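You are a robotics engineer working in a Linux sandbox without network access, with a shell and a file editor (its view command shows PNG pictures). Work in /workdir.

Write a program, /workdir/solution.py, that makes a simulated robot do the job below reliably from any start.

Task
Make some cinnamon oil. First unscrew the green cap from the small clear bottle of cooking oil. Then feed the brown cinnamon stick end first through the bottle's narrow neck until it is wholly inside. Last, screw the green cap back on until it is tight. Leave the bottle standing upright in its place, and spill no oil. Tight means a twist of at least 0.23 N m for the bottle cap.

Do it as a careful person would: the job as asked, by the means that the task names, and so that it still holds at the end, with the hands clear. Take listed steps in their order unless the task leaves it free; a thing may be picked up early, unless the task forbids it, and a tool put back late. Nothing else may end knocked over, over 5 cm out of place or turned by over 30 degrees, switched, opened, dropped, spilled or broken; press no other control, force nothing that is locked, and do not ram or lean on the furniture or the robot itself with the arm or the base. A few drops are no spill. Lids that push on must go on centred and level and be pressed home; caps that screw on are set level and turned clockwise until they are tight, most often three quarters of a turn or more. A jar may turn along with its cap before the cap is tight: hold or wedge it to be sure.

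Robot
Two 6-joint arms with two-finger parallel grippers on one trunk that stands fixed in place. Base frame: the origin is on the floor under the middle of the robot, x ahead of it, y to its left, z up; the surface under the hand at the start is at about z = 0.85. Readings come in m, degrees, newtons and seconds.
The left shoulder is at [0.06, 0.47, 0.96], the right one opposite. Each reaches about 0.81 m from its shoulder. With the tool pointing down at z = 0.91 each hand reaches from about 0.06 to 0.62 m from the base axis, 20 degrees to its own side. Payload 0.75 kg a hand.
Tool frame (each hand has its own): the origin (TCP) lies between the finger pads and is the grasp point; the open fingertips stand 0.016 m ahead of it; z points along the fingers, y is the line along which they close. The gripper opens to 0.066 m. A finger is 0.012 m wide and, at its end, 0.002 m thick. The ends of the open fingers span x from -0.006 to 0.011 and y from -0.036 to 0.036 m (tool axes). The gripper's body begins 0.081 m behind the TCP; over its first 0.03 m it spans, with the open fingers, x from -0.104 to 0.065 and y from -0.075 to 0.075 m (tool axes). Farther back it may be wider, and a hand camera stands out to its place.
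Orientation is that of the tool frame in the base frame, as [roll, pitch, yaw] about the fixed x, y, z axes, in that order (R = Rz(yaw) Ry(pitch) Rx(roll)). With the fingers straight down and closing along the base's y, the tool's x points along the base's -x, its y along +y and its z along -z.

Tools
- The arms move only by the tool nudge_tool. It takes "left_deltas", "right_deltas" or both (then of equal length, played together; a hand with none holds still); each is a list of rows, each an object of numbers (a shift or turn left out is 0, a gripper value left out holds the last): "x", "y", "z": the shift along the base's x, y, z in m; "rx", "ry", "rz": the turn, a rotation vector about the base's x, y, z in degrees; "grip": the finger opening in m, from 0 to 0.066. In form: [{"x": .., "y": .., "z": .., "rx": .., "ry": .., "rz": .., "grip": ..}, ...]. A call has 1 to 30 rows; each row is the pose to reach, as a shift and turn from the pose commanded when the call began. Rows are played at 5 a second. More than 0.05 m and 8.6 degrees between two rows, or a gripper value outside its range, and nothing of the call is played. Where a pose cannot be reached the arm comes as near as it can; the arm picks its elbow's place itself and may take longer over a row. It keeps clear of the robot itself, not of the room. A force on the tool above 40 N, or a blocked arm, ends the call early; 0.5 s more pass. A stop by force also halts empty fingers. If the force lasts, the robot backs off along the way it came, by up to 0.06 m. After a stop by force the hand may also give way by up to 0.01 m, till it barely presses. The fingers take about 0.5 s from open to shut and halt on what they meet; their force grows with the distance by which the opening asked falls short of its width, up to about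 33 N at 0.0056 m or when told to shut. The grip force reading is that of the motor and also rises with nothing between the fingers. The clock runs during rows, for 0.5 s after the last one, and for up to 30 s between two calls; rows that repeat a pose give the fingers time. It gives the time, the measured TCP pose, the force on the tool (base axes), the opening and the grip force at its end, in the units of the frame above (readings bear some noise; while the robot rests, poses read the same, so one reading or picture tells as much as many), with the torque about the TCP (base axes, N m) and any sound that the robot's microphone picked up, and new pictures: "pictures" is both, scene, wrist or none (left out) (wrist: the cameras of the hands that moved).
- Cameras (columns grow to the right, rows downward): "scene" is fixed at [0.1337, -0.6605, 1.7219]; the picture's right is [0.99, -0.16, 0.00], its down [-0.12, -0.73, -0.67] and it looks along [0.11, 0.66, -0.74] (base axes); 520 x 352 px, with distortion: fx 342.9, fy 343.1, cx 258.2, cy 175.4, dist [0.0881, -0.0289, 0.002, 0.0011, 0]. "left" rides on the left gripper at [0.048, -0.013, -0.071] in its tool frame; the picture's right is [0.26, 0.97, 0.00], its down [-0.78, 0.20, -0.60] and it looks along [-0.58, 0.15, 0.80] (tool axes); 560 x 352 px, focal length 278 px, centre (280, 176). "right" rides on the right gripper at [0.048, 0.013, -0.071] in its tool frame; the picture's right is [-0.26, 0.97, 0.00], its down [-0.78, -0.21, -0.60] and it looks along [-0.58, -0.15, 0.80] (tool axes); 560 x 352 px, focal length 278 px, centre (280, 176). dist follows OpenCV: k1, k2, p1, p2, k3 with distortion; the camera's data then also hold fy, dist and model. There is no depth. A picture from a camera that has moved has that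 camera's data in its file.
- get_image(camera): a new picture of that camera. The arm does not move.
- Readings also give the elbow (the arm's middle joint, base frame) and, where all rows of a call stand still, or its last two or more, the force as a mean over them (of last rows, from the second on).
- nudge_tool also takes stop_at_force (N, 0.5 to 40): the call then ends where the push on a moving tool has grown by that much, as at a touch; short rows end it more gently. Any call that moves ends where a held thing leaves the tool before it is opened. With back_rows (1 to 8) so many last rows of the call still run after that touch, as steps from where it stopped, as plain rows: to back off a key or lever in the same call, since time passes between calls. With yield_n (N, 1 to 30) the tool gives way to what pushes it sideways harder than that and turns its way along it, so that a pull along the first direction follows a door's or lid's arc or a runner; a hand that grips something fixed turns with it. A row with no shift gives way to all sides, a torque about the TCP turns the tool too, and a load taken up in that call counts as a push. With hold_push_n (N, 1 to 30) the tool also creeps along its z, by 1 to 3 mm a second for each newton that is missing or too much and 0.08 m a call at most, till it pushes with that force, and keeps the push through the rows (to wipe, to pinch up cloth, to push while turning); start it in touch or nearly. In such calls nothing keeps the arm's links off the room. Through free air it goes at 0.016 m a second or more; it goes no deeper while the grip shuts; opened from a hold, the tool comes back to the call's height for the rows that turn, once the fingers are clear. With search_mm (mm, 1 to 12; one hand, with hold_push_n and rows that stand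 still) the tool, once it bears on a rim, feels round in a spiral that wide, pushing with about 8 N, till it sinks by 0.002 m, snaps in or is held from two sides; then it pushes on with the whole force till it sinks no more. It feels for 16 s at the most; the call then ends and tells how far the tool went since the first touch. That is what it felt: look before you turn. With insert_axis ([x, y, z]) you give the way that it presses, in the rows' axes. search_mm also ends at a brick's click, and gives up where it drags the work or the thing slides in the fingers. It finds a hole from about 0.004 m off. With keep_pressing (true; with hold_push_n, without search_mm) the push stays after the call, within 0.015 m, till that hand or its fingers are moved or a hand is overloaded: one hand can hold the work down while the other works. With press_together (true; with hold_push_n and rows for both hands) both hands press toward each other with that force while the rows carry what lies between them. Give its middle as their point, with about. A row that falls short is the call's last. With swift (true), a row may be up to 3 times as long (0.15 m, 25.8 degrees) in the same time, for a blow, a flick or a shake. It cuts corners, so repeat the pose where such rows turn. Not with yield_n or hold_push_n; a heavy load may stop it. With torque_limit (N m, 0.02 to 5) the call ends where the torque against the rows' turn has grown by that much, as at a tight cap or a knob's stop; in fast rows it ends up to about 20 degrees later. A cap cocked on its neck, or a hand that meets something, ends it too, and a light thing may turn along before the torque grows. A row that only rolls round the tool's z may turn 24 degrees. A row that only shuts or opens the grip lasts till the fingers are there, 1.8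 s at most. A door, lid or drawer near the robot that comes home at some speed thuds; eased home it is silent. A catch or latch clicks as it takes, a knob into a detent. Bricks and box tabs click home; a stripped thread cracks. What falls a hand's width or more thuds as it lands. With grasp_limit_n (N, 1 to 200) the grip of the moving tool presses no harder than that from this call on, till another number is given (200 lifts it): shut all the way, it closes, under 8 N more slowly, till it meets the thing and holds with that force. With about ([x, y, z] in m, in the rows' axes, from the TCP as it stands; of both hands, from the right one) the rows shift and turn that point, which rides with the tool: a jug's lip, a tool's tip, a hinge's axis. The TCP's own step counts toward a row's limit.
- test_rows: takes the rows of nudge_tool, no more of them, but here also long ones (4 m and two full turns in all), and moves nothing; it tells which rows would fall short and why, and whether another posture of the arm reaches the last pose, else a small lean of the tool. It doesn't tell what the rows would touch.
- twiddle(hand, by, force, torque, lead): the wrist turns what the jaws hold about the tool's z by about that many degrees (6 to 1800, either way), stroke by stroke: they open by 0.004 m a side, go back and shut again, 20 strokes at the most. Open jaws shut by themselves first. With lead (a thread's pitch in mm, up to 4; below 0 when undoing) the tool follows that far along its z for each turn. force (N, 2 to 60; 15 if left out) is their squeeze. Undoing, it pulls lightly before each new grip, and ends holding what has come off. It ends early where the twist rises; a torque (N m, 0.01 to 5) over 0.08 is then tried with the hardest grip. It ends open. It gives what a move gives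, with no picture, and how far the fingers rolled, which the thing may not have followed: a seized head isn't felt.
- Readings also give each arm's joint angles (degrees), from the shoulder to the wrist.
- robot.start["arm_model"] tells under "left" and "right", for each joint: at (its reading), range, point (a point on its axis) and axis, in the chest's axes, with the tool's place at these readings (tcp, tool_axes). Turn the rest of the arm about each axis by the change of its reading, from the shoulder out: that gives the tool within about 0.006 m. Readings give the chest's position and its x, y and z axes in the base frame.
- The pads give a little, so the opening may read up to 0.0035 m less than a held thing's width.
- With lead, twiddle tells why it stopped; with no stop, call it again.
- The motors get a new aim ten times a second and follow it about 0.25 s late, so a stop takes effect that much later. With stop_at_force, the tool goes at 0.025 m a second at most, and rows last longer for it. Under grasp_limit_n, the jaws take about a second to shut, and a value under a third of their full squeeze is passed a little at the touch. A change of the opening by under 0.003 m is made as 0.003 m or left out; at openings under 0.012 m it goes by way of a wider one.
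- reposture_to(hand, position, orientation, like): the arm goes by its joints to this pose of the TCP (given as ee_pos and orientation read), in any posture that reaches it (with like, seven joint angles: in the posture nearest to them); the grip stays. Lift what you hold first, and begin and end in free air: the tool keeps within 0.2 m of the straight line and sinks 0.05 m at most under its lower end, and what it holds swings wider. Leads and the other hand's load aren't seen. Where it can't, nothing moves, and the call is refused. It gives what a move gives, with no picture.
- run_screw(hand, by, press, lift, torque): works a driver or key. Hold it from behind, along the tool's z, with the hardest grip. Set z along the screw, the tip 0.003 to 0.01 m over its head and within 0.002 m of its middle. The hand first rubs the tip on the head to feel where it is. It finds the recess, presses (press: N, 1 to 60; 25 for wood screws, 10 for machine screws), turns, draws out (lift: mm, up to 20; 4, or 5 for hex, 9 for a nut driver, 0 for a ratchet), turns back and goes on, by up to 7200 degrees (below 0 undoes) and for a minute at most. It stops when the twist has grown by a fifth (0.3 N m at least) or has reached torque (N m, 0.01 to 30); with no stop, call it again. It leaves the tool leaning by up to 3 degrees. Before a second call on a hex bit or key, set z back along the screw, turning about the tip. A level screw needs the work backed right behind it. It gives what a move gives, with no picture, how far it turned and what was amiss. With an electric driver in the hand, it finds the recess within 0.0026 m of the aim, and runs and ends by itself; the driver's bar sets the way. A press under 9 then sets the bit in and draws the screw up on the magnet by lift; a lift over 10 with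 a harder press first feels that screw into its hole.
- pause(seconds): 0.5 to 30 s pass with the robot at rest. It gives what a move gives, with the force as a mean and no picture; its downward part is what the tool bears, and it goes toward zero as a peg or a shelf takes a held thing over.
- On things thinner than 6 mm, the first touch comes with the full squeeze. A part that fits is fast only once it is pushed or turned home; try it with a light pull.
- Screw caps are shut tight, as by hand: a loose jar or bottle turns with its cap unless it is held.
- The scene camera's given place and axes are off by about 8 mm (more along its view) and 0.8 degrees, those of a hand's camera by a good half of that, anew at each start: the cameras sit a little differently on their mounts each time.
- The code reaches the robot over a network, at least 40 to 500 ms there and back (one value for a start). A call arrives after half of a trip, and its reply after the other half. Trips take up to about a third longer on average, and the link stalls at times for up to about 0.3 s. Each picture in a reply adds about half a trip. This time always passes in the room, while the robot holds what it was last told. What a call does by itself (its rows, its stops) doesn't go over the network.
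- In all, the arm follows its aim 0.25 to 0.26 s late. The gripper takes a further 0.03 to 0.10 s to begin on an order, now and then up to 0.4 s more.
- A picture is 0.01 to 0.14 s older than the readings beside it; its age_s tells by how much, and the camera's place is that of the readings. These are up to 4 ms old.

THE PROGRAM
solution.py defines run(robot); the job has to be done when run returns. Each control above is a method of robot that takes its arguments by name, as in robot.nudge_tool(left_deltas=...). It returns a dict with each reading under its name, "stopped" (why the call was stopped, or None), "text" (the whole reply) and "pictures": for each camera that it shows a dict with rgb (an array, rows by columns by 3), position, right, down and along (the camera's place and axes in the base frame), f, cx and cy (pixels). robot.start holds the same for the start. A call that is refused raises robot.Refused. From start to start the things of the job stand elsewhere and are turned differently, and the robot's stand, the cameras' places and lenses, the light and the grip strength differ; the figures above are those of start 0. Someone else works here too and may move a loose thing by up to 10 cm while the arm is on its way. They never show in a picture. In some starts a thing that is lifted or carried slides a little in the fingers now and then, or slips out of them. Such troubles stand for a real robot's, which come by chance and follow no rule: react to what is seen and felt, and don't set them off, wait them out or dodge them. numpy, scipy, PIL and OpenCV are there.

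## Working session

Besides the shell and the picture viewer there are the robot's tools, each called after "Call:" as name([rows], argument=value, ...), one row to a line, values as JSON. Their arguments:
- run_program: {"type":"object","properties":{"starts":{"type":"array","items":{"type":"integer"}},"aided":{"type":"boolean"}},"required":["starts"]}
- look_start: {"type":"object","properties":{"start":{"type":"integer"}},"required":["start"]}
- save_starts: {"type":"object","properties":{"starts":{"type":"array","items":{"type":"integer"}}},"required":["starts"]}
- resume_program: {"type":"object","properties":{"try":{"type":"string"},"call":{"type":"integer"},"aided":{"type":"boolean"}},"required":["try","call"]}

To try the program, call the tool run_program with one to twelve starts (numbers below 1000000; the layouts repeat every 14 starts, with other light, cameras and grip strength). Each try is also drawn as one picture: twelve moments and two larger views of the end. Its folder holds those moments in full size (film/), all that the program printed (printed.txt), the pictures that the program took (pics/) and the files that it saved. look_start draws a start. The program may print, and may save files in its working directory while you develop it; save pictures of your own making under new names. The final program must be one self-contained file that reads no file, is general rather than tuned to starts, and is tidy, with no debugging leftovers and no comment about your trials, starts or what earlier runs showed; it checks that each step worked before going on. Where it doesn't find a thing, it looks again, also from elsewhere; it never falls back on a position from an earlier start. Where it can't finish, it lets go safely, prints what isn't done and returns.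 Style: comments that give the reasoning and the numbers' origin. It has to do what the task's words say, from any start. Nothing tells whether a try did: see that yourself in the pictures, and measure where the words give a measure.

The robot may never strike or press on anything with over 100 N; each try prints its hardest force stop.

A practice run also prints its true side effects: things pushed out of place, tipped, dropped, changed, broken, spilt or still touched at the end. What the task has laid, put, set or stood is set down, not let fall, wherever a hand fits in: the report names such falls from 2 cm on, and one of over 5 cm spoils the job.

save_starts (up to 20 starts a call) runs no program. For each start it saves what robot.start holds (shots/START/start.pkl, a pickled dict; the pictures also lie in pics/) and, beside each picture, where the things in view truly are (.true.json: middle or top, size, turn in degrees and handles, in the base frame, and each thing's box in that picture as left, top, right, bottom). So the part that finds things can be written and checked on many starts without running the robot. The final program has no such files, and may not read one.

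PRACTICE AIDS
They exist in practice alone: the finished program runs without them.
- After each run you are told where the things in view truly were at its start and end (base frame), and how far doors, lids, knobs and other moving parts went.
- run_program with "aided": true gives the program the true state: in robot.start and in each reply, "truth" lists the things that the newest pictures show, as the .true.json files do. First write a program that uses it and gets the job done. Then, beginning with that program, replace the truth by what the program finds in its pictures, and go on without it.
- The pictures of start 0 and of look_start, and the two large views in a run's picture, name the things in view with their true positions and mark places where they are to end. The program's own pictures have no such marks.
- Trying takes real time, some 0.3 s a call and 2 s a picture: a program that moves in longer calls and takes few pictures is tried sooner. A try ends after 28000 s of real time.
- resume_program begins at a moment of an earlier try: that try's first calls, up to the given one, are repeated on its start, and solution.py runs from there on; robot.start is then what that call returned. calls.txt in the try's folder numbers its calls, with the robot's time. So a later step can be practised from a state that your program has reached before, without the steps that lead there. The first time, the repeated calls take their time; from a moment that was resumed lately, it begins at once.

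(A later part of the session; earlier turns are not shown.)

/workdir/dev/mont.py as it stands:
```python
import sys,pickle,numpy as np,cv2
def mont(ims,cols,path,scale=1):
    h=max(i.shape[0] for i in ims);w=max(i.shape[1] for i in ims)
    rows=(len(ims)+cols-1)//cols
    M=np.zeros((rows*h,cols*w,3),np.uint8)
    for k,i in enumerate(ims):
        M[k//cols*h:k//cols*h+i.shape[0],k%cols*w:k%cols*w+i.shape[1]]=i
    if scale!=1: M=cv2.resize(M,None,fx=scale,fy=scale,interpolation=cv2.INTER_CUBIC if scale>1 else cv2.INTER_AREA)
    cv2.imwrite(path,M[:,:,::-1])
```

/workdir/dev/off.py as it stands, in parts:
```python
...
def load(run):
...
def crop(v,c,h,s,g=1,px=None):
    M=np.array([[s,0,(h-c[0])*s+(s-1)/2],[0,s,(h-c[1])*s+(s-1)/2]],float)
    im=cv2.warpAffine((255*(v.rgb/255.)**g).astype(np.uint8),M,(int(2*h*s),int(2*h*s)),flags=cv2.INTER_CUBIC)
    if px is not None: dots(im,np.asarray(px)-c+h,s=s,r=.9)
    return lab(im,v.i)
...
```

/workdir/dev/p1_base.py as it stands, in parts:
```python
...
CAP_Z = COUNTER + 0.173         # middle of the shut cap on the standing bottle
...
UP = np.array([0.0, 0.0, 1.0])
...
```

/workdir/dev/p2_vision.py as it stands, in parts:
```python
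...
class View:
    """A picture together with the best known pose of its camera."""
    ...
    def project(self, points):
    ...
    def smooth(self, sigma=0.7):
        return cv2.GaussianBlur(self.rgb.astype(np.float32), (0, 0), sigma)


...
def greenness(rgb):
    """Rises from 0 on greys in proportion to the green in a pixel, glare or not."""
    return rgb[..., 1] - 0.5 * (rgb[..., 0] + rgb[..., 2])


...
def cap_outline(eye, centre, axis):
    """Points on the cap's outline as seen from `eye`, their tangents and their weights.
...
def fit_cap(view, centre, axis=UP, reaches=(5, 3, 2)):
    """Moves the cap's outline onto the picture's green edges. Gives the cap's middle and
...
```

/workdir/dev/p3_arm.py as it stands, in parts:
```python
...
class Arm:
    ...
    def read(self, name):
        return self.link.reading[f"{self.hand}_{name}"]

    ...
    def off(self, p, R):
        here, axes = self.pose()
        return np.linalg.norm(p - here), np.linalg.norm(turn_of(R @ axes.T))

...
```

View /workdir/dev/m.png

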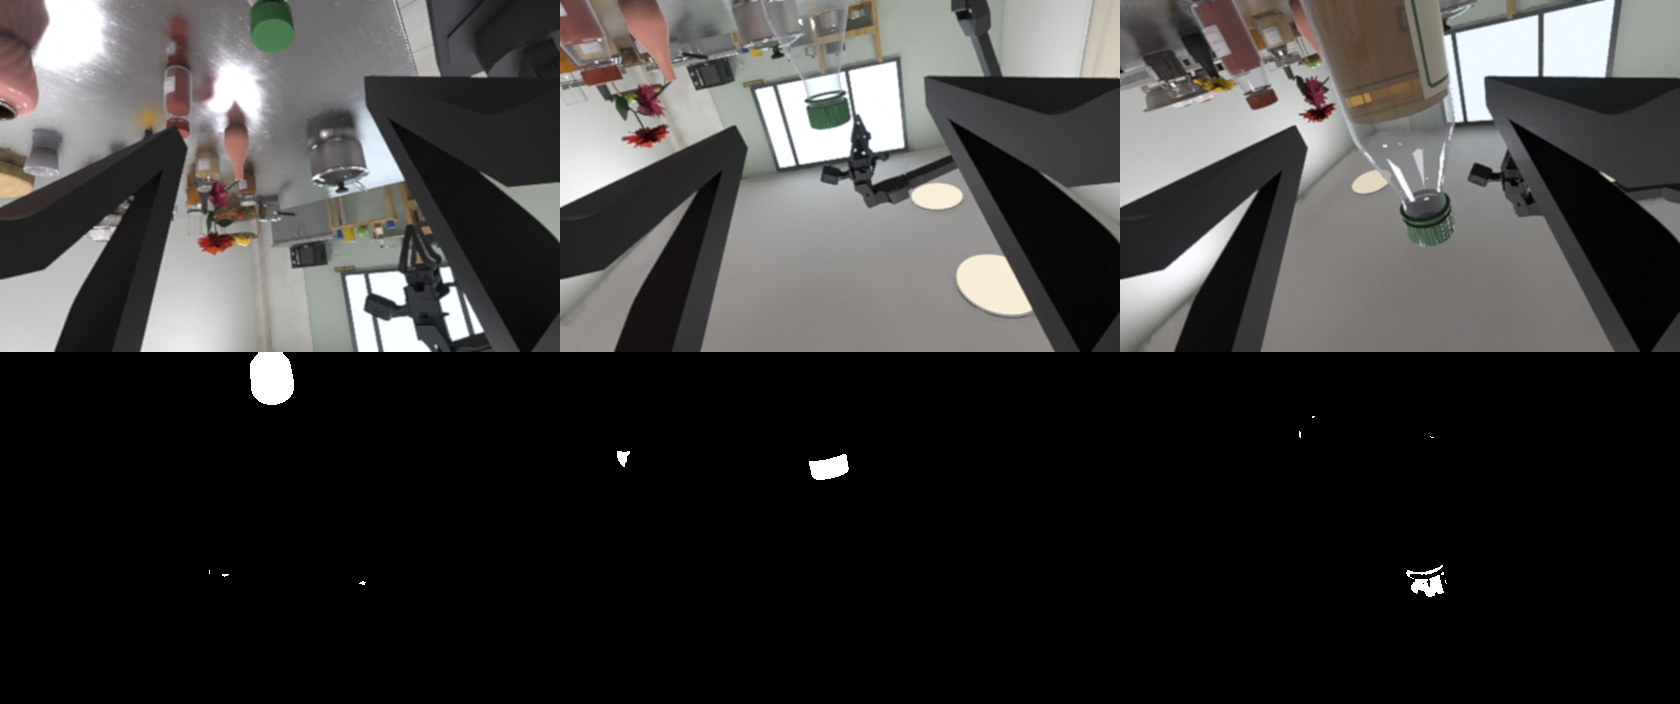

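```bash
cd /workdir; ls dev runs; cat dev/p1_base.py dev/p2_vision.py
```

```text
dev:
ba.py
capfit.py
e1.py
e2.py
e3.py
fing.py
fr.py
fr2.py
lib0.py
lib1.py
m.png
mont.py
off.py
ov.py
p1_base.py
p2_vision.py
p3_arm.py
show.py
tail.py
x1.py

runs:
002_start0
004_start0
004_start14
004_start28
005_start14
006_start0
006_start28
007_start0
007_start28
008_start0
009_start0
import warnings

import cv2
import numpy as np
from scipy.ndimage import map_coordinates
from scipy.optimize import least_squares
from scipy.spatial.transform import Rotation

# Sizes of the things (m), measured in calibrated close views.
COUNTER = 0.850                 # height of the work top
BOTTLE_R = 0.027
CAP_R, CAP_H = 0.0157, 0.016
CAP_Z = COUNTER + 0.173         # middle of the shut cap on the standing bottle
MOUTH_Z = COUNTER + 0.178
STICK_L, STICK_W, STICK_H = 0.085, 0.014, 0.011
OPEN = 0.066
UP = np.array([0.0, 0.0, 1.0])


class Trouble(Exception):
    """A step did not work and could not be put right."""


# ---------------------------------------------------------------- geometry

def unit(v):
    v = np.asarray(v, float)
    return v / np.linalg.norm(v, axis=-1, keepdims=True)


def turn(vector):
    """Rotation matrix of a rotation vector in degrees."""
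    return Rotation.from_rotvec(np.asarray(vector, float), degrees=True).as_matrix()


def turn_of(R):
    """Rotation vector, in degrees, of a rotation matrix."""
    return Rotation.from_matrix(R).as_rotvec(degrees=True)


def angle(a, b):
    return float(np.degrees(np.arccos(np.clip(unit(a) @ unit(b), -1, 1))))


def swing(a, b):
    """The smallest rotation that takes direction a to direction b."""
    axis = np.cross(unit(a), unit(b))
    return turn(axis / max(np.linalg.norm(axis), 1e-9) * angle(a, b))


def flat(heading):
    return np.array([np.cos(np.radians(heading)), np.sin(np.radians(heading)), 0.0])


def heading_of(v):
    return float(np.degrees(np.arctan2(v[1], v[0])))


def at_height(p, z):
    return np.array([p[0], p[1], z])


def tool(heading, pitch, roll=0.0):
    """Tool axes: fingers along `heading`, `pitch` degrees below level. At roll 0
    they close level and the camera hangs below (or behind) them."""
    z = flat(heading) * np.cos(np.radians(pitch)) - UP * np.sin(np.radians(pitch))
    y = flat(heading + 90)
    return np.column_stack([np.cross(y, z), y, z]) @ turn([0, 0, roll])


def across(axis):
    """Two unit vectors square to `axis` and to each other."""
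    a = unit(np.cross(axis, np.eye(3)[np.argmin(np.abs(axis))]))
    return a, np.cross(axis, a)


# ---------------------------------------------------------------- pictures

class View:
    """A picture together with the best known pose of its camera."""

    def __init__(self, picture, origin=None, axes=None):
        self.rgb = np.asarray(picture["rgb"])
        self.origin = np.array(picture["position"], float) if origin is None else origin
        self.axes = (np.column_stack([picture[k] for k in ("right", "down", "along")])
                     if axes is None else axes)
        self.focal = np.array([picture["f"], picture.get("fy", picture["f"])], float)
        # Pixel centres lie at whole array indices, half a pixel short of the given centre.
        self.centre = np.array([picture["cx"], picture["cy"]], float) - 0.5
        self.dist = np.array(picture.get("dist", np.zeros(5)), float)

    def local(self, points):
        return (np.asarray(points) - self.origin) @ self.axes

    def project(self, points):
        c = self.local(points)
        xy = c[..., :2] / np.maximum(c[..., 2:], 1e-3)
        if self.dist.any():
            k1, k2, p1, p2, k3 = self.dist
            x, y = xy[..., 0], xy[..., 1]
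            r2 = x * x + y * y
            radial = 1 + r2 * (k1 + r2 * (k2 + r2 * k3))
            xy = np.stack([x * radial + 2 * p1 * x * y + p2 * (r2 + 2 * x * x),
                           y * radial + p1 * (r2 + 2 * y * y) + 2 * p2 * x * y], -1)
        return self.centre + self.focal * xy

    def ray(self, pixels):
        xy = (np.asarray(pixels, float) - self.centre) / self.focal
        if self.dist.any():
            xy = cv2.undistortPoints(xy.reshape(-1, 1, 2), np.eye(3), self.dist).reshape(xy.shape)
        return unit(np.concatenate([xy, np.ones_like(xy[..., :1])], -1) @ self.axes.T)

    def on_level(self, pixels, z):
        """Where the pixels' rays meet the level plane at height z."""
        d = self.ray(pixels)
        return self.origin + d * (z - self.origin[2]) / np.minimum(d[..., 2:], -1e-3)

    def inside(self, pixels, margin=2):
        size = np.array(self.rgb.shape[1::-1])
        return np.all((pixels >= margin) & (pixels <= size - 1 - margin), axis=-1)

    def pixels_per_m(self, point):
        return self.focal[0] / max(self.local(point)[2], 1e-3)

    def smooth(self, sigma=0.7):
        return cv2.GaussianBlur(self.rgb.astype(np.float32), (0, 0), sigma)


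def sample(image, pixels):
    return map_coordinates(image, [pixels[..., 1], pixels[..., 0]], order=1, mode="nearest")


def find_edges(image, pixels, normals, reach):
    """Along each normal, the place within `reach` pixels where `image` rises most
    steeply, to a fraction of a pixel, and by how much it rises there."""
    steps = np.arange(-reach, reach + 0.01, 0.25)
    line = pixels[:, None] + normals[:, None] * steps[None, :, None]
    rise = sample(image, line + 0.75 * normals[:, None]) - sample(image, line - 0.75 * normals[:, None])
    peak = rise.max(1)
    near = np.abs(steps - steps[rise.argmax(1)][:, None]) < 2
    weight = np.maximum(rise - 0.5 * peak[:, None], 0) * near
    offset = (weight * steps).sum(1) / np.maximum(weight.sum(1), 1e-9)
    return pixels + normals * offset[:, None], peak


def normals_of(view, points, tangents):
    """The points' pixels, and the normals there of the curves along `tangents`."""
    pixels = view.project(points)
    along = unit(view.project(points + 1e-4 * tangents) - pixels)
    return pixels, np.column_stack([along[:, 1], -along[:, 0]])


def blobs(mask, least):
    """Pixel coordinates of each connected patch of at least `least` pixels."""
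    count, labels, stats, _ = cv2.connectedComponentsWithStats(mask.astype(np.uint8))
    return [np.argwhere(labels == i)[:, ::-1].astype(float)
            for i in range(1, count) if stats[i, cv2.CC_STAT_AREA] >= least]


# ---- the fingers: they tell how a hand's camera really sits on its mount

def finger_outline(opening):
    """Points on the three straight edges by which each finger stands out against the
    counter (tool frame), their tangents, and the finger's side. The figures are a fit
    to 80 pictures with differently mounted cameras, to 0.1 pixel."""
    points, tangents, sides = [], [], []
    for side in (-1, 1):
        y = side * (opening / 2 - 0.00013)
        for start, way, lengths in (
                ([-0.0007, y, 0.016], [1, 0, 0], np.linspace(0.0012, 0.0088, 8)),
                ([-0.0007, y, 0.016], [0.323, -side * 0.081, 1], -np.linspace(0.002, 0.035, 16)),
                ([0.0093, y + side * 0.00175, 0.016], [0.2, side * 0.436, -1], np.linspace(0.002, 0.028, 16))):
            points.append(np.array(start) + np.outer(lengths, way))
            tangents += [unit(way)] * len(lengths)
            sides += [side] * len(lengths)
    return np.vstack(points), np.array(tangents), np.array(sides)[:, None]


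def fit_mount(pictures, origin, axes):
    """The camera's true place and axes in the tool frame, from pictures of the empty
    fingers [(picture, opening)], and the share of edge points that agree with it."""
    def view_at(picture, error):
        return View(picture, origin + error[:3], turn(error[3:]) @ axes)

    greys = [View(picture).smooth().mean(2) + 10 for picture, _ in pictures]
    # The mount is up to 15 mm off: try every shift, scoring dark inside and light outside.
    steps = np.arange(-0.018, 0.0181, 0.0012)
    shifts = np.stack(np.meshgrid(steps, steps, steps), -1).reshape(-1, 3)
    score = 0
    for (picture, opening), grey in zip(pictures, greys):
        points, tangents, sides = (a[::2] for a in finger_outline(opening))
        view = view_at(picture, np.zeros(6))
        out = 3 * sides * normals_of(view, points, tangents)[1]
        pixels, shade = view.project(points - shifts[:, None]), np.log(grey)
        score = score + np.clip(sample(shade, pixels + out) - sample(shade, pixels - out), -0.4, 0.4).mean(1)
    error = np.r_[shifts[np.argmax(score)], 0, 0, 0]
    for reach in (6, 4, 2, 2):
        seen = []
        for (picture, opening), grey in zip(pictures, greys):
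            points, tangents, sides = finger_outline(opening)
            pixels, normals = normals_of(view_at(picture, error), points, tangents)
            edges, rise = find_edges(grey, pixels, normals * sides, reach)
            seen.append((picture, points[rise > 8], edges[rise > 8], normals[rise > 8]))

        def misfit(e):
            gaps = [((view_at(picture, e).project(points) - edges) * normals).sum(1) / 0.4
                    for picture, points, edges, normals in seen]
            return np.concatenate(gaps + [e[:3] / 0.006, e[3:] / 0.2])
        fit = least_squares(misfit, error, x_scale="jac", loss="cauchy", f_scale=1.5)
        error = fit.x
    agree = np.sum(np.abs(fit.fun[:-6]) < 2.5) / (len(points) * len(pictures))
    return origin + error[:3], turn(error[3:]) @ axes, agree


# ---- the green cap

def greenness(rgb):
    """Rises from 0 on greys in proportion to the green in a pixel, glare or not."""
    return rgb[..., 1] - 0.5 * (rgb[..., 0] + rgb[..., 2])


def green_mask(view, level=0.13):
    rgb = view.smooth(0.8)
    return (rgb[..., 1] - np.maximum(rgb[..., 0], rgb[..., 2])) / (rgb[..., 1] + 20) > level


def cap_outline(eye, centre, axis):
    """Points on the cap's outline as seen from `eye`, their tangents and their weights.
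    The lower rim counts little: the green tamper ring under it blurs that edge."""
    a, b = across(axis)
    phi = np.linspace(0, 2 * np.pi, 72, endpoint=False)[:, None]
    out, round_ = a * np.cos(phi) + b * np.sin(phi), b * np.cos(phi) - a * np.sin(phi)
    parts = []
    for end, weight in ((1, 1.0), (-1, 0.2)):
        rim = centre + CAP_R * out + end * CAP_H / 2 * axis
        edge = (((eye - rim) * out).sum(1) > 0) != ((eye - rim[0]) @ axis * end > 0)
        parts.append((rim[edge], round_[edge], np.full(edge.sum(), weight)))
    x, y = (eye - centre) @ a, (eye - centre) @ b
    if np.hypot(x, y) > CAP_R:
        for side in (-1, 1):
            phi = np.arctan2(y, x) + side * np.arccos(CAP_R / np.hypot(x, y))
            wall = centre + CAP_R * (a * np.cos(phi) + b * np.sin(phi))
            parts.append((wall + np.outer(np.linspace(-0.4, 0.4, 8) * CAP_H, axis),
                          np.tile(axis, (8, 1)), np.ones(8)))
    return [np.concatenate(p) for p in zip(*parts)]


def fit_cap(view, centre, axis=UP, reaches=(5, 3, 2)):
    """Moves the cap's outline onto the picture's green edges. Gives the cap's middle and
    the share of the outline that lies on such an edge."""
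    image = -greenness(view.smooth())
    for reach in reaches:
        points, tangents, weights = cap_outline(view.origin, centre, axis)
        pixels, normals = normals_of(view, points, tangents)
        normals *= np.sign(((pixels - view.project(centre)) * normals).sum(1))[:, None]
        edges, rise = find_edges(image, pixels, normals, reach)
        used = weights * (rise > 3) * view.inside(pixels, reach + 1)
        fit = least_squares(lambda d: np.r_[((view.project(points + d) - edges) * normals).sum(1) * used, d / 0.05],
                            np.zeros(3), x_scale=1e-3, loss="cauchy", f_scale=0.5)
        centre = centre + fit.x
    return centre, float(np.sum(used * (np.abs(fit.fun[:-3]) < 1.2 * used)) / weights.sum())


def caps_in(view):
    """Middles of all upright caps that a hand camera's picture shows whole."""
    found = []
    for blob in blobs(green_mask(view), 120):
        if not view.inside(blob).all():
            continue
        hull = cv2.moments(cv2.convexHull(blob.astype(np.float32)))
        if hull["m00"] < 100:
            continue
        middle = np.array([hull["m10"], hull["m01"]]) / hull["m00"]
        # Its apparent size gives its distance.
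        way, distance = view.ray(middle), 0.15
        for _ in range(3):
            outline = view.project(cap_outline(view.origin, view.origin + distance * way, UP)[0])
            distance *= np.sqrt(cv2.contourArea(cv2.convexHull(outline.astype(np.float32))) / hull["m00"])
        if 0.05 < distance < 0.6:
            centre, share = fit_cap(view, view.origin + distance * way, reaches=(6, 4, 3, 2))
            if share > 0.6:
                found.append(centre)
    return found


def on_counter(p):
    """Whether p is over the part of the counter that the hands can work on."""
    return 0.12 < p[0] < 0.70 and -0.50 < p[1] < 0.35


def caps_in_scene(view):
    """Places where the scene picture may show the shut bottle's cap, likeliest first."""
    green, found = greenness(view.smooth()), []
    for blob in blobs(green_mask(view, 0.11), 12):
        centre = view.on_level(blob.mean(0), CAP_Z)
        if on_counter(centre):
            outline = view.project(cap_outline(view.origin, centre, UP)[0])
            size = len(blob) / cv2.contourArea(cv2.convexHull(outline.astype(np.float32)))
            if 0.3 < size < 2.2:
                # The cap's mirror image in the steel is far paler than the cap.
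                found.append((np.mean(sample(green, blob)) * min(size, 1 / size) ** 0.5, centre))
    return [centre for _, centre in sorted(found, key=lambda f: -f[0])]
```

```bash
cd /workdir; cat dev/p3_arm.py dev/x1.py dev/tail.py dev/off.py
```

```text
# ---------------------------------------------------------------- the arms

JOINTS = [0, 1, 3, 4, 5, 6]     # the third of the seven readings belongs to no joint


class Link:
    """The robot, and its newest readings."""

    def __init__(self, robot):
        self.robot, self.reading = robot, robot.start

    def call(self, control, **arguments):
        try:
            reply = getattr(self.robot, control)(**arguments)
        except self.robot.Refused as refusal:
            raise Trouble(f"the robot refused {control}: {refusal}") from None
        if "left_ee_pos" in reply:
            self.reading = reply
        return reply

    def scene(self):
        return View(self.call("get_image", camera="scene")["pictures"]["scene"])


class Arm:
    """One arm. All poses are true ones, as far as the calibration knows them: the
    joints' zeros are off by up to 4 degrees, which is most of the readings' error."""

    def __init__(self, link, hand):
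        self.link, self.hand = link, hand
        start = link.robot.start
        model, chest = start["arm_model"][hand], np.array(start["chest position"])
        self.home = np.array(model["at"])[JOINTS]
        self.limits = np.array(model["range"])[JOINTS]
        self.pivots = np.array(model["point"])[JOINTS] + chest
        self.axes = unit(np.array(model["axis"])[JOINTS])
        self.tcp = np.array(model["tcp"]) + chest
        self.tool_axes = Rotation.from_matrix(np.array(model["tool_axes"]).T).as_matrix()
        self.shoulder = self.pivots[1]
        self.hand_sign = np.sign(self.axes[0, 2])       # the two arms mirror each other
        self.zero, self.shift = np.zeros(6), np.zeros(3)
        self.aim = self.joints()                        # the joint angles last commanded
        picture = View(start["pictures"][hand])
        p, R = self.read_pose()
        self.mount = R.T @ (picture.origin - p), Rotation.from_matrix(R.T @ picture.axes).as_matrix()

    # ---- kinematics

    def chain(self, q):
        """Tool place and axes, and each joint's pivot and axis, at joint angles q."""
        R, t, pivots, axes = np.eye(3), np.zeros(3), [], []
        for pivot, axis, step in zip(self.pivots, self.axes, turn(self.axes * (q - self.home)[:, None])):
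            pivots.append(R @ pivot + t)
            axes.append(R @ axis)
            t = t + R @ (pivot - step @ pivot)
            R = R @ step
        return R @ self.tcp + t, R @ self.tool_axes, np.array(pivots), np.array(axes)

    def _gap(self, q, p, R):
        """Pose error at q (a radian counts as the hand's length, 0.2 m) and its Jacobian per degree."""
        here, axes_here, pivots, axes = self.chain(q)
        gap = np.r_[p - here, 0.2 * np.radians(turn_of(R @ axes_here.T))]
        return gap, np.radians(np.vstack([np.cross(axes, here - pivots).T, 0.2 * axes.T]))

    def solve_near(self, p, R, q):
        """Joint readings, found from q on, at which the tool truly has this pose; or None."""
        for _ in range(40):
            gap, J = self._gap(q + self.zero, p - self.shift, R)
            if np.linalg.norm(gap) < 3e-5:
                return q
            step = np.linalg.solve(J.T @ J + 3e-9 * np.eye(6), J.T @ gap)
            q = np.clip(q + step * min(1, 25 / np.abs(step).max()), self.limits[:, 0] + 2, self.limits[:, 1] - 2)
        return None

    def solve(self, p, R):
        """As solve_near, in the posture whose forearm is least rolled."""
        waist = self.heading(p) * self.hand_sign
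        found = [self.solve_near(p, R, np.array([waist, 10, 90, roll, pitch, spin], float))
                 for roll, pitch, spin in ((0, 60, 0), (0, -50, 0), (0, 60, 140), (0, 60, -140),
                                           (0, -50, 140), (0, -50, -140))]
        return min((q for q in found if q is not None), key=lambda q: abs(q[3]) + 0.1 * abs(q[5]), default=None)

    def heading(self, p):
        return heading_of(p - self.shoulder)

    # ---- readings

    def read(self, name):
        return self.link.reading[f"{self.hand}_{name}"]

    def read_pose(self):
        return np.array(self.read("ee_pos")), Rotation.from_euler("xyz", self.read("orientation"), degrees=True).as_matrix()

    def joints(self):
        """The joint readings; the finer reading of the tool's pose undoes their rounding."""
        q = np.array(self.read("joint angles"))[JOINTS]
        gap, J = self._gap(q, *self.read_pose())
        return q + np.linalg.solve(J.T @ J + 1e-5 * np.eye(6), J.T @ gap)

    def pose(self, q=None):
        p, R = self.chain((self.joints() if q is None else q) + self.zero)[:2]
        return p + self.shift, R

    def opening(self):
        return self.read("gripper_width")

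    def view(self, picture, q):
        p, R = self.pose(q)
        return View(picture, p + R @ self.mount[0], R @ self.mount[1])

    def picture(self, grip=None):
        """A picture at rest (the still row lets the last move die away), and the joint readings."""
        row = {"x": 0.0} if grip is None else {"grip": grip}
        reply = self.link.call("nudge_tool", pictures="wrist", **{f"{self.hand}_deltas": [row] * (1 if grip is None else 3)})
        return reply["pictures"][self.hand], self.joints()

    def look(self):
        return self.view(*self.picture())

    # ---- moves

    def lead(self, q, way, now):
        """How far the command must be ahead of each joint to get it moving `way`: friction
        and sag hold it until then. The bounds are those met on 130 free moves; a joint
        that is to stay keeps the lead it has `now`."""
        p = self.chain(q)[0]
        reach = np.linalg.norm((p - self.shoulder)[:2])
        high = np.array([0.13, -0.15, 0.0, 0.2, 0.12, 0.18])
        low = np.array([-0.13, -0.4 - 2.8 * reach, -0.65, -0.2, -0.36, -0.18])
        return np.where(way > 0.06, np.maximum(now, high), np.where(way < -0.06, np.minimum(now, low), now))

    def play(self, aims, grip=None, **options):
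        """Commands these joint angles one after the other; tells why that was stopped, if it was."""
        for first in range(0, len(aims), 30):
            p0, R0 = self.chain(self.aim)[:2]
            rows = []
            for aim in aims[first:first + 30]:
                p, R = self.chain(aim)[:2]
                rows.append(dict(zip(("x", "y", "z", "rx", "ry", "rz"), map(float, np.r_[p - p0, turn_of(R @ R0.T)]))))
            if grip is not None:
                rows[0]["grip"] = grip
            reply = self.link.call("nudge_tool", **{f"{self.hand}_deltas": rows}, **options)
            if reply["stopped"]:
                self.aim = self.joints()        # a stop makes the measured pose the commanded one
                return reply["stopped"]
            self.aim = aim
        return None

    def line(self, p, R, step, spin):
        """Joint readings along the straight way to a pose, `step` m or `spin` degrees apart."""
        q = self.joints()
        p0, R0 = self.pose(q)
        rotation = turn_of(R @ R0.T)
        count = int(np.ceil(max(np.linalg.norm(p - p0) / step, np.linalg.norm(rotation) / spin, 1e-6)))
        path = [q]
        for share in np.arange(1, count + 1) / count:
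            q = self.solve_near(p0 + share * (p - p0), turn(share * rotation) @ R0, q)
            if q is None:
                raise Trouble(f"the {self.hand} hand cannot reach {np.round(p, 3)} on a straight way")
            path.append(q)

    def glide(self, p, R, step=0.02, spin=6.0, **options):
        """Moves straight to a pose, once, with the lead that friction asks for."""
        path = self.line(p, R, step, spin)
        lead, aims = self.aim - path[0], []
        for before, q in zip(path, path[1:]):
            way = path[-1] - path[0] if len(path) < 6 else 3 * (q - before)
            lead = self.lead(q, way, lead)
            aims.append(q + lead)
        return self.play(aims + aims[-1:], **options)

    def off(self, p, R):
        here, axes = self.pose()
        return np.linalg.norm(p - here), np.linalg.norm(turn_of(R @ axes.T))

    def move(self, p, R, within=0.003, tries=5, **options):
        """Moves straight to a pose in free air and corrects until the readings are there."""
        for _ in range(tries):
            far, turned = self.off(p, R)
            if far < within and turned < max(0.5, 400 * within):
                return
            stopped = self.glide(p, R, **options)
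            if stopped:
                raise Trouble(f"the {self.hand} hand was stopped: {stopped}")
        if self.off(p, R)[0] > within + 0.006:
            raise Trouble(f"the {self.hand} hand did not get to {np.round(p, 3)}")

    def travel(self, q):
        """Goes by the joints to the readings q: straight rows stall where the wrist is stretched out."""
        aim = np.clip(q + self.lead(q, q - self.joints(), np.array([0, -1.0, -0.35, 0, -0.1, 0])), *self.limits.T)
        p, R = self.chain(aim)[:2]
        with warnings.catch_warnings():
            warnings.simplefilter("ignore")     # a level tool is in gimbal lock; any of its angle triples will do
            orientation = Rotation.from_matrix(R).as_euler("xyz", degrees=True)
        reply = self.link.call("reposture_to", hand=self.hand, position=p.tolist(), orientation=orientation.tolist(),
                               like=np.insert(aim, 2, 0.0).tolist())
        self.aim = aim
        if reply["stopped"] or self.off(*self.pose(q))[0] > 0.03:
            self.aim = self.joints()
            raise Trouble(f"the {self.hand} arm did not arrive: {reply['stopped']}")

    def grip(self, opening, force=None):
        """Opens or shuts the fingers where the hand is, and gives their opening then."""
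        limit = {} if force is None else {"grasp_limit_n": force}
        self.play([self.aim] * 4, grip=opening, **limit)
        return self.opening()

    # ---- calibration

    def calibrate(self, sightings, known=None):
        """Finds the joints' zeros from sightings [(joint readings, cap's middle in camera axes)]
        of one standing cap. Gives that cap's middle and the worst misfit, in standard errors.
        The spreads of the zeros are those of fits to 40 views an arm."""
        def misfit(x):
            gaps = []
            for q, seen in sightings:
                p, R = self.chain(q + x[:6])[:2]
                gap = (at_height(x[9:], CAP_Z) - p - x[6:9] - R @ self.mount[0]) @ R @ self.mount[1] - seen
                distance, way = np.linalg.norm(seen), unit(seen)
                # Sideways a picture is good to a pixel; the distance comes from the size, to 1.5 % at 0.2 m.
                gaps.append((gap - way * (gap @ way)) / (0.0004 + 0.002 * distance)
                            + way * (gap @ way) / (0.0005 + 0.07 * distance ** 2))
            place = np.zeros(2) if known is None else (x[9:] - known[:2]) / 0.002
            sideways = 1e-4 if known is None else 0.008
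            return np.concatenate(gaps + [x[:6] / [0.6, 0.8, 0.8, 3, 3, 3], x[6:9] / [sideways, sideways, 0.004], place])
        p, R = self.pose(sightings[-1][0])
        guess = np.r_[self.zero, self.shift, (p + R @ (self.mount[0] + self.mount[1] @ sightings[-1][1]))[:2]]
        fit = least_squares(misfit, guess, x_scale=np.r_[np.ones(6), np.full(5, 0.005)])
        self.zero, self.shift = fit.x[:6], fit.x[6:9]
        return at_height(fit.x[9:], CAP_Z), np.linalg.norm(fit.fun[:3 * len(sightings)].reshape(-1, 3), axis=1).max()

WORK=np.array([0.33,0.12,CAP_Z])
def mm(v): return np.round(np.asarray(v)*1e3,1)
def sight(arm,S,near):
    pic,q=arm.picture(); v=arm.view(pic,q); c=[c for c in caps_in(v) if np.linalg.norm(c-near)<0.12]
    if not c: dbg('no cap'); return near
    S.append((q,v.local(c[0]))); return c[0]
def run(robot):
    link=Link(robot); L,R=Arm(link,'left'),Arm(link,'right')
    for a in (L,R):
        ps=[(robot.start['pictures'][a.hand],a.opening())]; ps.append((a.picture(grip=.045)[0],a.opening())); a.grip(OPEN)
        o,ax,ag=fit_mount(ps,*a.mount); dbg(a.hand,mm(o-a.mount[0]),turn_of(ax@a.mount[1].T),ag); a.mount=o,ax
    cap=caps_in_scene(View(robot.start['pictures']['scene']))[0]; dbg('scene',cap)
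    S=[]
    for dh,pitch,roll,dist,dz in [(0,55,0,.16,.02),(0,55,70,.08,0.02),(0,55,0,.14,0.02),(22,10,0,.13,-.04),(-22,10,0,.13,-.04),(0,5,0,.15,-.06),(0,5,0,.07,-.08)]:
        T=tool(R.heading(cap)+dh,pitch,roll); p=cap+UP*dz-dist*T[:,2]
        R.travel(R.solve(p,T)); e=R.off(p,T); c=sight(R,S,cap); cap,w=R.calibrate(S); dbg('R',e,c,cap,'worst %.1f'%w,R.zero.round(1),mm(R.shift))
    T=tool(R.heading(cap),5); GZ=COUNTER+.085
    R.move(at_height(cap,GZ)-.06*T[:,2],T,.001); c=caps_in(R.look()); dbg('pre',c,R.off(at_height(cap,GZ)-.06*T[:,2],T)); cap=c[0]
    R.move(at_height(cap,GZ)+.002*T[:,2],T,.001,step=.01); R.look(); dbg(R.pose()[0]-cap)
    w=R.grip(0); dbg('grip',w,R.read('gripper_force'),R.pose()[0]-cap); R.look()
    p0,T0=R.pose(); rel=T0.T@(at_height(cap,GZ)-p0)
    R.move(p0+UP*.012,T0,.002); dbg('lifted',R.pose()[0]-p0,R.opening())
    T=tool(R.heading(WORK),5); p=at_height(WORK,GZ)-T@rel
    R.move(p+UP*.012,T,.002,step=.012); dbg('over',R.pose()[0]-p)
    for i in range(3): R.glide(p-UP*.003,T,step=.004); dbg('down',mm(R.pose()[0]-p),R.aim-R.joints(),R.read('force'))
    cap=R.pose()[0]+R.pose()[1]@rel; cap[2]=CAP_Z; known=cap.copy(); S=[]
    for dh,pitch,roll,dist,dz in [(0,55,0,.16,.02),(25,55,0,.08,.02),(-25,55,0,.08,.02),(0,90,0,.11,0),(0,90,80,.06,0),(0,90,-80,.06,0),(0,90,0,.05,0)]:
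        T=tool(L.heading(cap)+dh,pitch,roll); p=cap+UP*dz-dist*T[:,2]
        L.travel(L.solve(p,T)); e=L.off(p,T); c=sight(L,S,cap); cap,w=L.calibrate(S,known); dbg('L',e,c,cap,'worst %.1f'%w,L.zero.round(1),mm(L.shift))
    T=tool(L.heading(cap),90)
    L.move(cap+UP*.035,T,.001); cap=caps_in(L.look())[0]; dbg('cap',cap)
    L.move(cap+UP*.005,T,.001,step=.008); v=L.look(); p,A=L.pose(); c,sh=fit_cap(v,cap); dbg('in tool',mm(A.T@(c-p)),sh)
    _pk.dump(dict(L=(L.zero,L.shift,L.mount,L.aim),R=(R.zero,R.shift,R.mount,R.aim),cap=cap),open('state.pkl','wb'))
    r=link.call('twiddle',hand='left',by=-720,force=30,lead=-3); dbg(r['text']); L.aim=L.joints(); L.look(); dbg(L.pose()[0]-cap)
    link.scene()
    p,A=L.pose(); L.move(p+UP*.04,A); L.look(); R.look()
    T=tool(L.heading(cap),55); L.travel(L.solve(cap+UP*.01-.1*T[:,2],T)); L.look(); link.scene()

import pickle as _pk, builtins as _bi, traceback as _tb
_LOG=[]; _NOW=[0.]
class _Spy:
    def __init__(s,r): s._r=r; s.start=r.start; s.Refused=r.Refused; _LOG.append(('start',{},dict(r.start)))
    def __getattr__(s,n):
        f=getattr(s._r,n)
        def g(**kw):
            r=f(**kw); _LOG.append((n,kw,dict(r))); _NOW[0]=r.get('t',_NOW[0])
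            if r.get('stopped'): dbg('STOPPED',n,r['stopped'][:150])
            return r
        return g
_OUT=open('dbg.txt','w')
def dbg(*a):
    np.set_printoptions(suppress=True,linewidth=200,precision=4)
    _bi.print('[%d %.0fs]'%(len(_LOG)-1,_NOW[0]),*a,file=_OUT,flush=True)
def keep(tag,**kw): _LOG.append(('keep',dict(kw,tag=tag),{}))
_run=run
def run(robot):
    try: _run(_Spy(robot))
    except Exception: dbg(_tb.format_exc()); raise
    finally: _pk.dump(_LOG,open('log.pkl','wb'))
_view=Arm.view
def _v(s,pic,q):
    v=_view(s,pic,q); p,R=s.pose(q); keep('view',hand=s.hand,origin=v.origin,axes=v.axes,q=q,p=p,R=R,pic=pic,zero=s.zero.copy(),opening=s.opening(),t=_NOW[0]); return v
Arm.view=_v
import sys,glob,pickle,os; sys.path.insert(0,'/workdir/dev')
from mont import mont
for _f in sorted(glob.glob('/workdir/dev/p[0-9]_*.py')): exec(compile(open(_f).read(),_f,'exec'))
np.set_printoptions(suppress=True,linewidth=200,precision=4)
def dbg(*a): print(*a)
def keep(*a,**k): pass
def rundir(run): return sorted(glob.glob(f'/workdir/runs/{run}*'))[-1] if not glob.glob(f'/workdir/runs/{run}') else f'/workdir/runs/{run}'
def load(run):
    L=pickle.load(open(rundir(run)+'/log.pkl','rb')); V={}
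    for i,(n,kw,r) in enumerate(L):
        for c,p in (r.get('pictures') or {}).items():
            v=View(p); v.name=c; v.i=i; v.kw={}; V[i if n!='start' or c=='scene' else (-1 if c=='left' else -2)]=v
            if c!='scene':
                for n2,k2,_ in L[i+1:i+4]:
                    if n2=='keep' and k2['tag']=='view' and k2['pic'] is p: v.origin,v.axes,v.kw=k2['origin'],k2['axes'],k2
    return L,V
def dots(im,px,col=(255,0,0),s=1,r=.6):
    for u in np.atleast_2d(px):
        if np.all(np.abs(u)<1e4): cv2.circle(im,tuple(np.round(((u+.5)*s-.5)*16).astype(int)),int(16*r),col,-1,cv2.LINE_AA,4)
def lab(im,t): cv2.putText(im,str(t),(4,14),0,0.45,(255,255,0),1); return im
def crop(v,c,h,s,g=1,px=None):
    M=np.array([[s,0,(h-c[0])*s+(s-1)/2],[0,s,(h-c[1])*s+(s-1)/2]],float)
    im=cv2.warpAffine((255*(v.rgb/255.)**g).astype(np.uint8),M,(int(2*h*s),int(2*h*s)),flags=cv2.INTER_CUBIC)
    if px is not None: dots(im,np.asarray(px)-c+h,s=s,r=.9)
    return lab(im,v.i)
if __name__=='__main__':
    L,V=load(sys.argv[1])
    if len(sys.argv)==2: print(' '.join(f'{i}{v.name[0]}' for i,v in V.items())); sys.exit()
    sel=eval(sys.argv[2]); ks=list(V)
    mont([lab(V[k].rgb.copy(),f'{k} {V[k].name}') for k in sel],int(sys.argv[3]) if len(sys.argv)>3 else 3,'/workdir/dev/m.png',float(sys.argv[4]) if len(sys.argv)>4 else 1)
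```

```bash
cd /workdir; python3 dev/off.py 009_start0; cat runs/009_start0/dbg.txt | head -30; python3 dev/off.py 009_start0 "[6,10,13,16,19,22]" 3 1 2>&1 | tail -3
```

```text
0s -2r -1l 1l 3r 6r 8r 10r 12r 14r 16r 18r 22r
[2 3s] left [-1.2  2.   3.1] [ 0.5755 -0.1433  0.0736] 0.93125
[4 7s] right [-5.   1.3 -3.4] [-0.0236 -0.4344 -0.208 ] 0.98125
[4 7s] scene [0.3119 0.053  1.023 ]
[6 10s] R (np.float64(0.001319303966919185), np.float64(0.4095368973326162)) [0.2946 0.0746 1.0342] [0.2922 0.0676 1.023 ] worst 0.2 [ 0.   0.3  0.2 -0.1  1.4 -0.1] [ 0.   0.  -0.7]
[8 13s] R (np.float64(0.0016612774796985585), np.float64(0.3029370834521028)) [0.2922 0.0635 1.0217] [0.2955 0.0548 1.023 ] worst 0.3 [ 0.  -0.   0.1 -1.5  3.  -1. ] [-0.  -0.   0.1]
[10 16s] no cap
[10 16s] R (np.float64(0.003304178226755054), np.float64(0.4237210265360555)) [0.2955 0.0548 1.023 ] [0.2955 0.0548 1.023 ] worst 0.3 [-0.  -0.   0.1 -1.5  3.  -1. ] [-0.  -0.   0.1]
[12 21s] R (np.float64(0.0017088707415708634), np.float64(0.25004736657319854)) [0.3126 0.0644 1.0264] [0.3019 0.0566 1.023 ] worst 2.1 [ 0.   0.1  0.3 -2.5  1.9 -2.3] [-0.  0. -1.]
[14 25s] R (np.float64(0.004052240337257285), np.float64(0.5080748944861732)) [0.3145 0.0545 1.0232] [0.3053 0.0576 1.023 ] worst 2.5 [ 0.   0.5 -0.7 -2.8  2.5 -3.2] [-0.   0.  -1.1]
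[16 29s] R (np.float64(0.0010781258993887346), np.float64(0.04274535619989796)) [0.3076 0.0628 1.0259] [0.305  0.0571 1.023 ] worst 2.5 [ 0.   0.4 -0.6 -2.8  2.6 -3.1] [-0.   0.  -0.4]
[18 31s] R (np.float64(0.0022598418363391102), np.float64(0.16131752272841243)) [0.3076 0.0599 1.0259] [0.3053 0.0584 1.023 ] worst 2.4 [ 0.   0.7 -0.8 -2.8  2.5 -3.8] [ 0.  -0.  -0.8]
[22 36s] pre [] (np.float64(0.00036880087319353513), np.float64(0.2866491135146405))
[22 36s] Traceback (most recent call last):
  File "solution.py", line 593, in run
    try: _run(_Spy(robot))
         ~~~~^^^^^^^^^^^^^
  File "solution.py", line 554, in run
    R.move(at_height(cap,GZ)-.06*T[:,2],T,.001); c=caps_in(R.look()); dbg('pre',c,R.off(at_height(cap,GZ)-.06*T[:,2],T)); cap=c[0]
                                                                                                                              ~^^^
IndexError: list index out of range

    mont([lab(V[k].rgb.copy(),f'{k} {V[k].name}') for k in sel],int(sys.argv[3]) if len(sys.argv)>3 else 3,'/workdir/dev/m.png',float(sys.argv[4]) if len(sys.argv)>4 else 1)
              ~^^^
KeyError: 13
```

```bash
cd /workdir; wc -l solution.py; python3 dev/off.py 009_start0 "[6,12,14,16,18,22]" 3 1 2>&1 | tail -3
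```

```text
595 solution.py
```

View /workdir/dev/m.png

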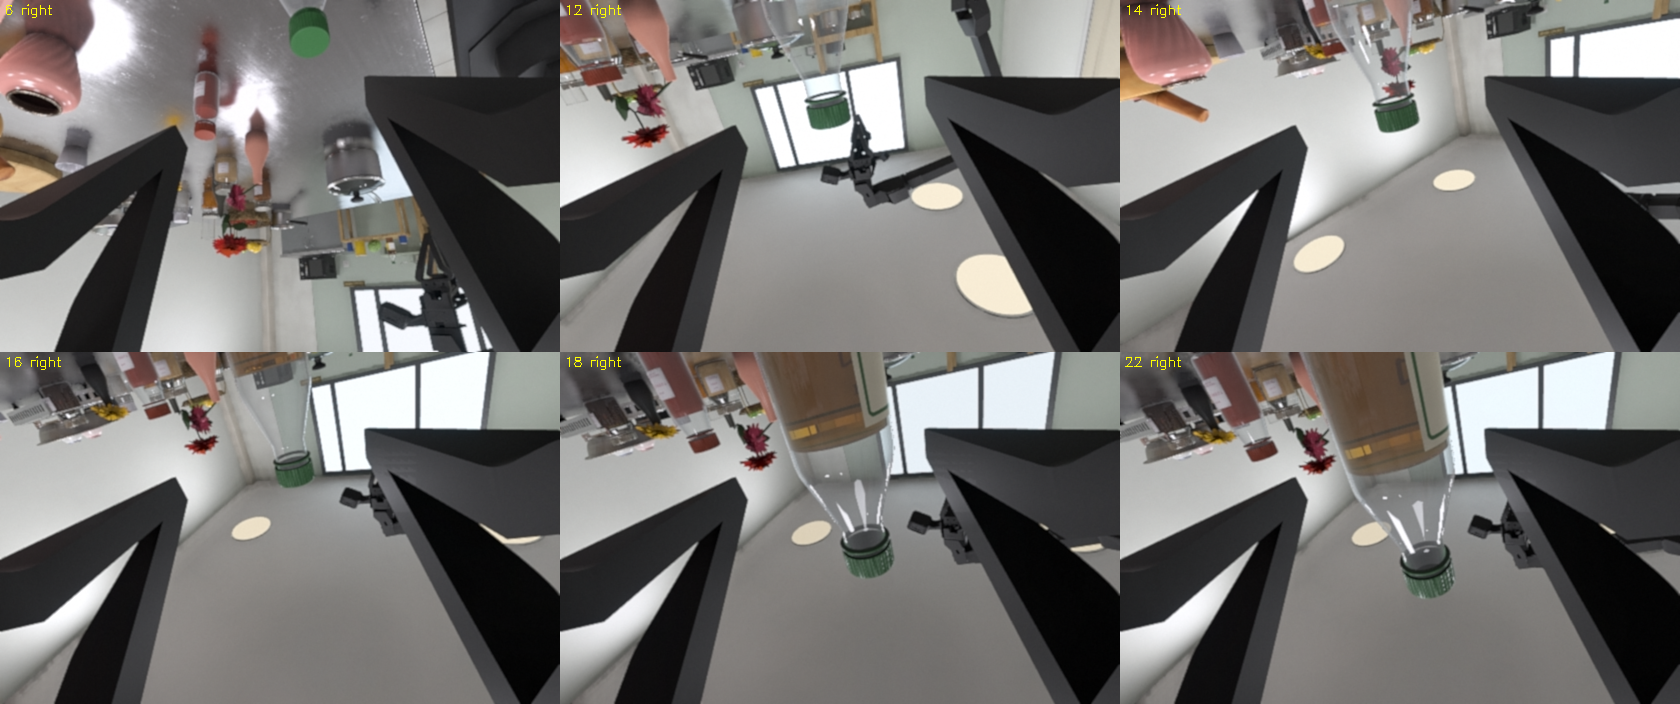

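```bash
cd /workdir; cat > dev/t1.py <<'E'
exec(open('/workdir/dev/off.py').read().split("if __name__")[0])
L,V=load('009_start0')
cap=np.array([0.3053,0.0584,CAP_Z]); ims=[]
for k in [6,8,12,14,16,18,22]:
    v=V[k]; c,sh=fit_cap(v,cap,reaches=(10,6,4,3,2)); print(k,(c-cap)*1e3,sh)
    px=v.project(cap_outline(v.origin,c,UP)[0])
    ims.append(crop(v,v.project(c),40,5,0.7,px))
    g=np.clip(greenness(v.smooth())*6+60,0,255).astype(np.uint8); v2=View(L[k][2]['pictures']['right']); v2.rgb=np.dstack([g]*3); v2.i=k
    ims.append(crop(v2,v.project(c),40,5,1))
mont(ims,4,'/workdir/dev/m.png',1)
E
python3 dev/t1.py
```

```text
6 [-11.3355  11.7689   4.2834] 0.9342105263157895
8 [-9.6207 16.5861 -7.8195] 0.8603896103896103
12 [ 4.5614 11.4826 13.3546] 0.9417808219178081
14 [108.6771  55.5444  26.5761] 0.37328767123287676
16 [23.6468 -0.48   13.1413] 0.8645833333333331
18 [ 16.4291 -11.3423   5.5838] 0.8020833333333333
22 [ 14.3024 -14.144    1.7705] 0.6373239436619718
```

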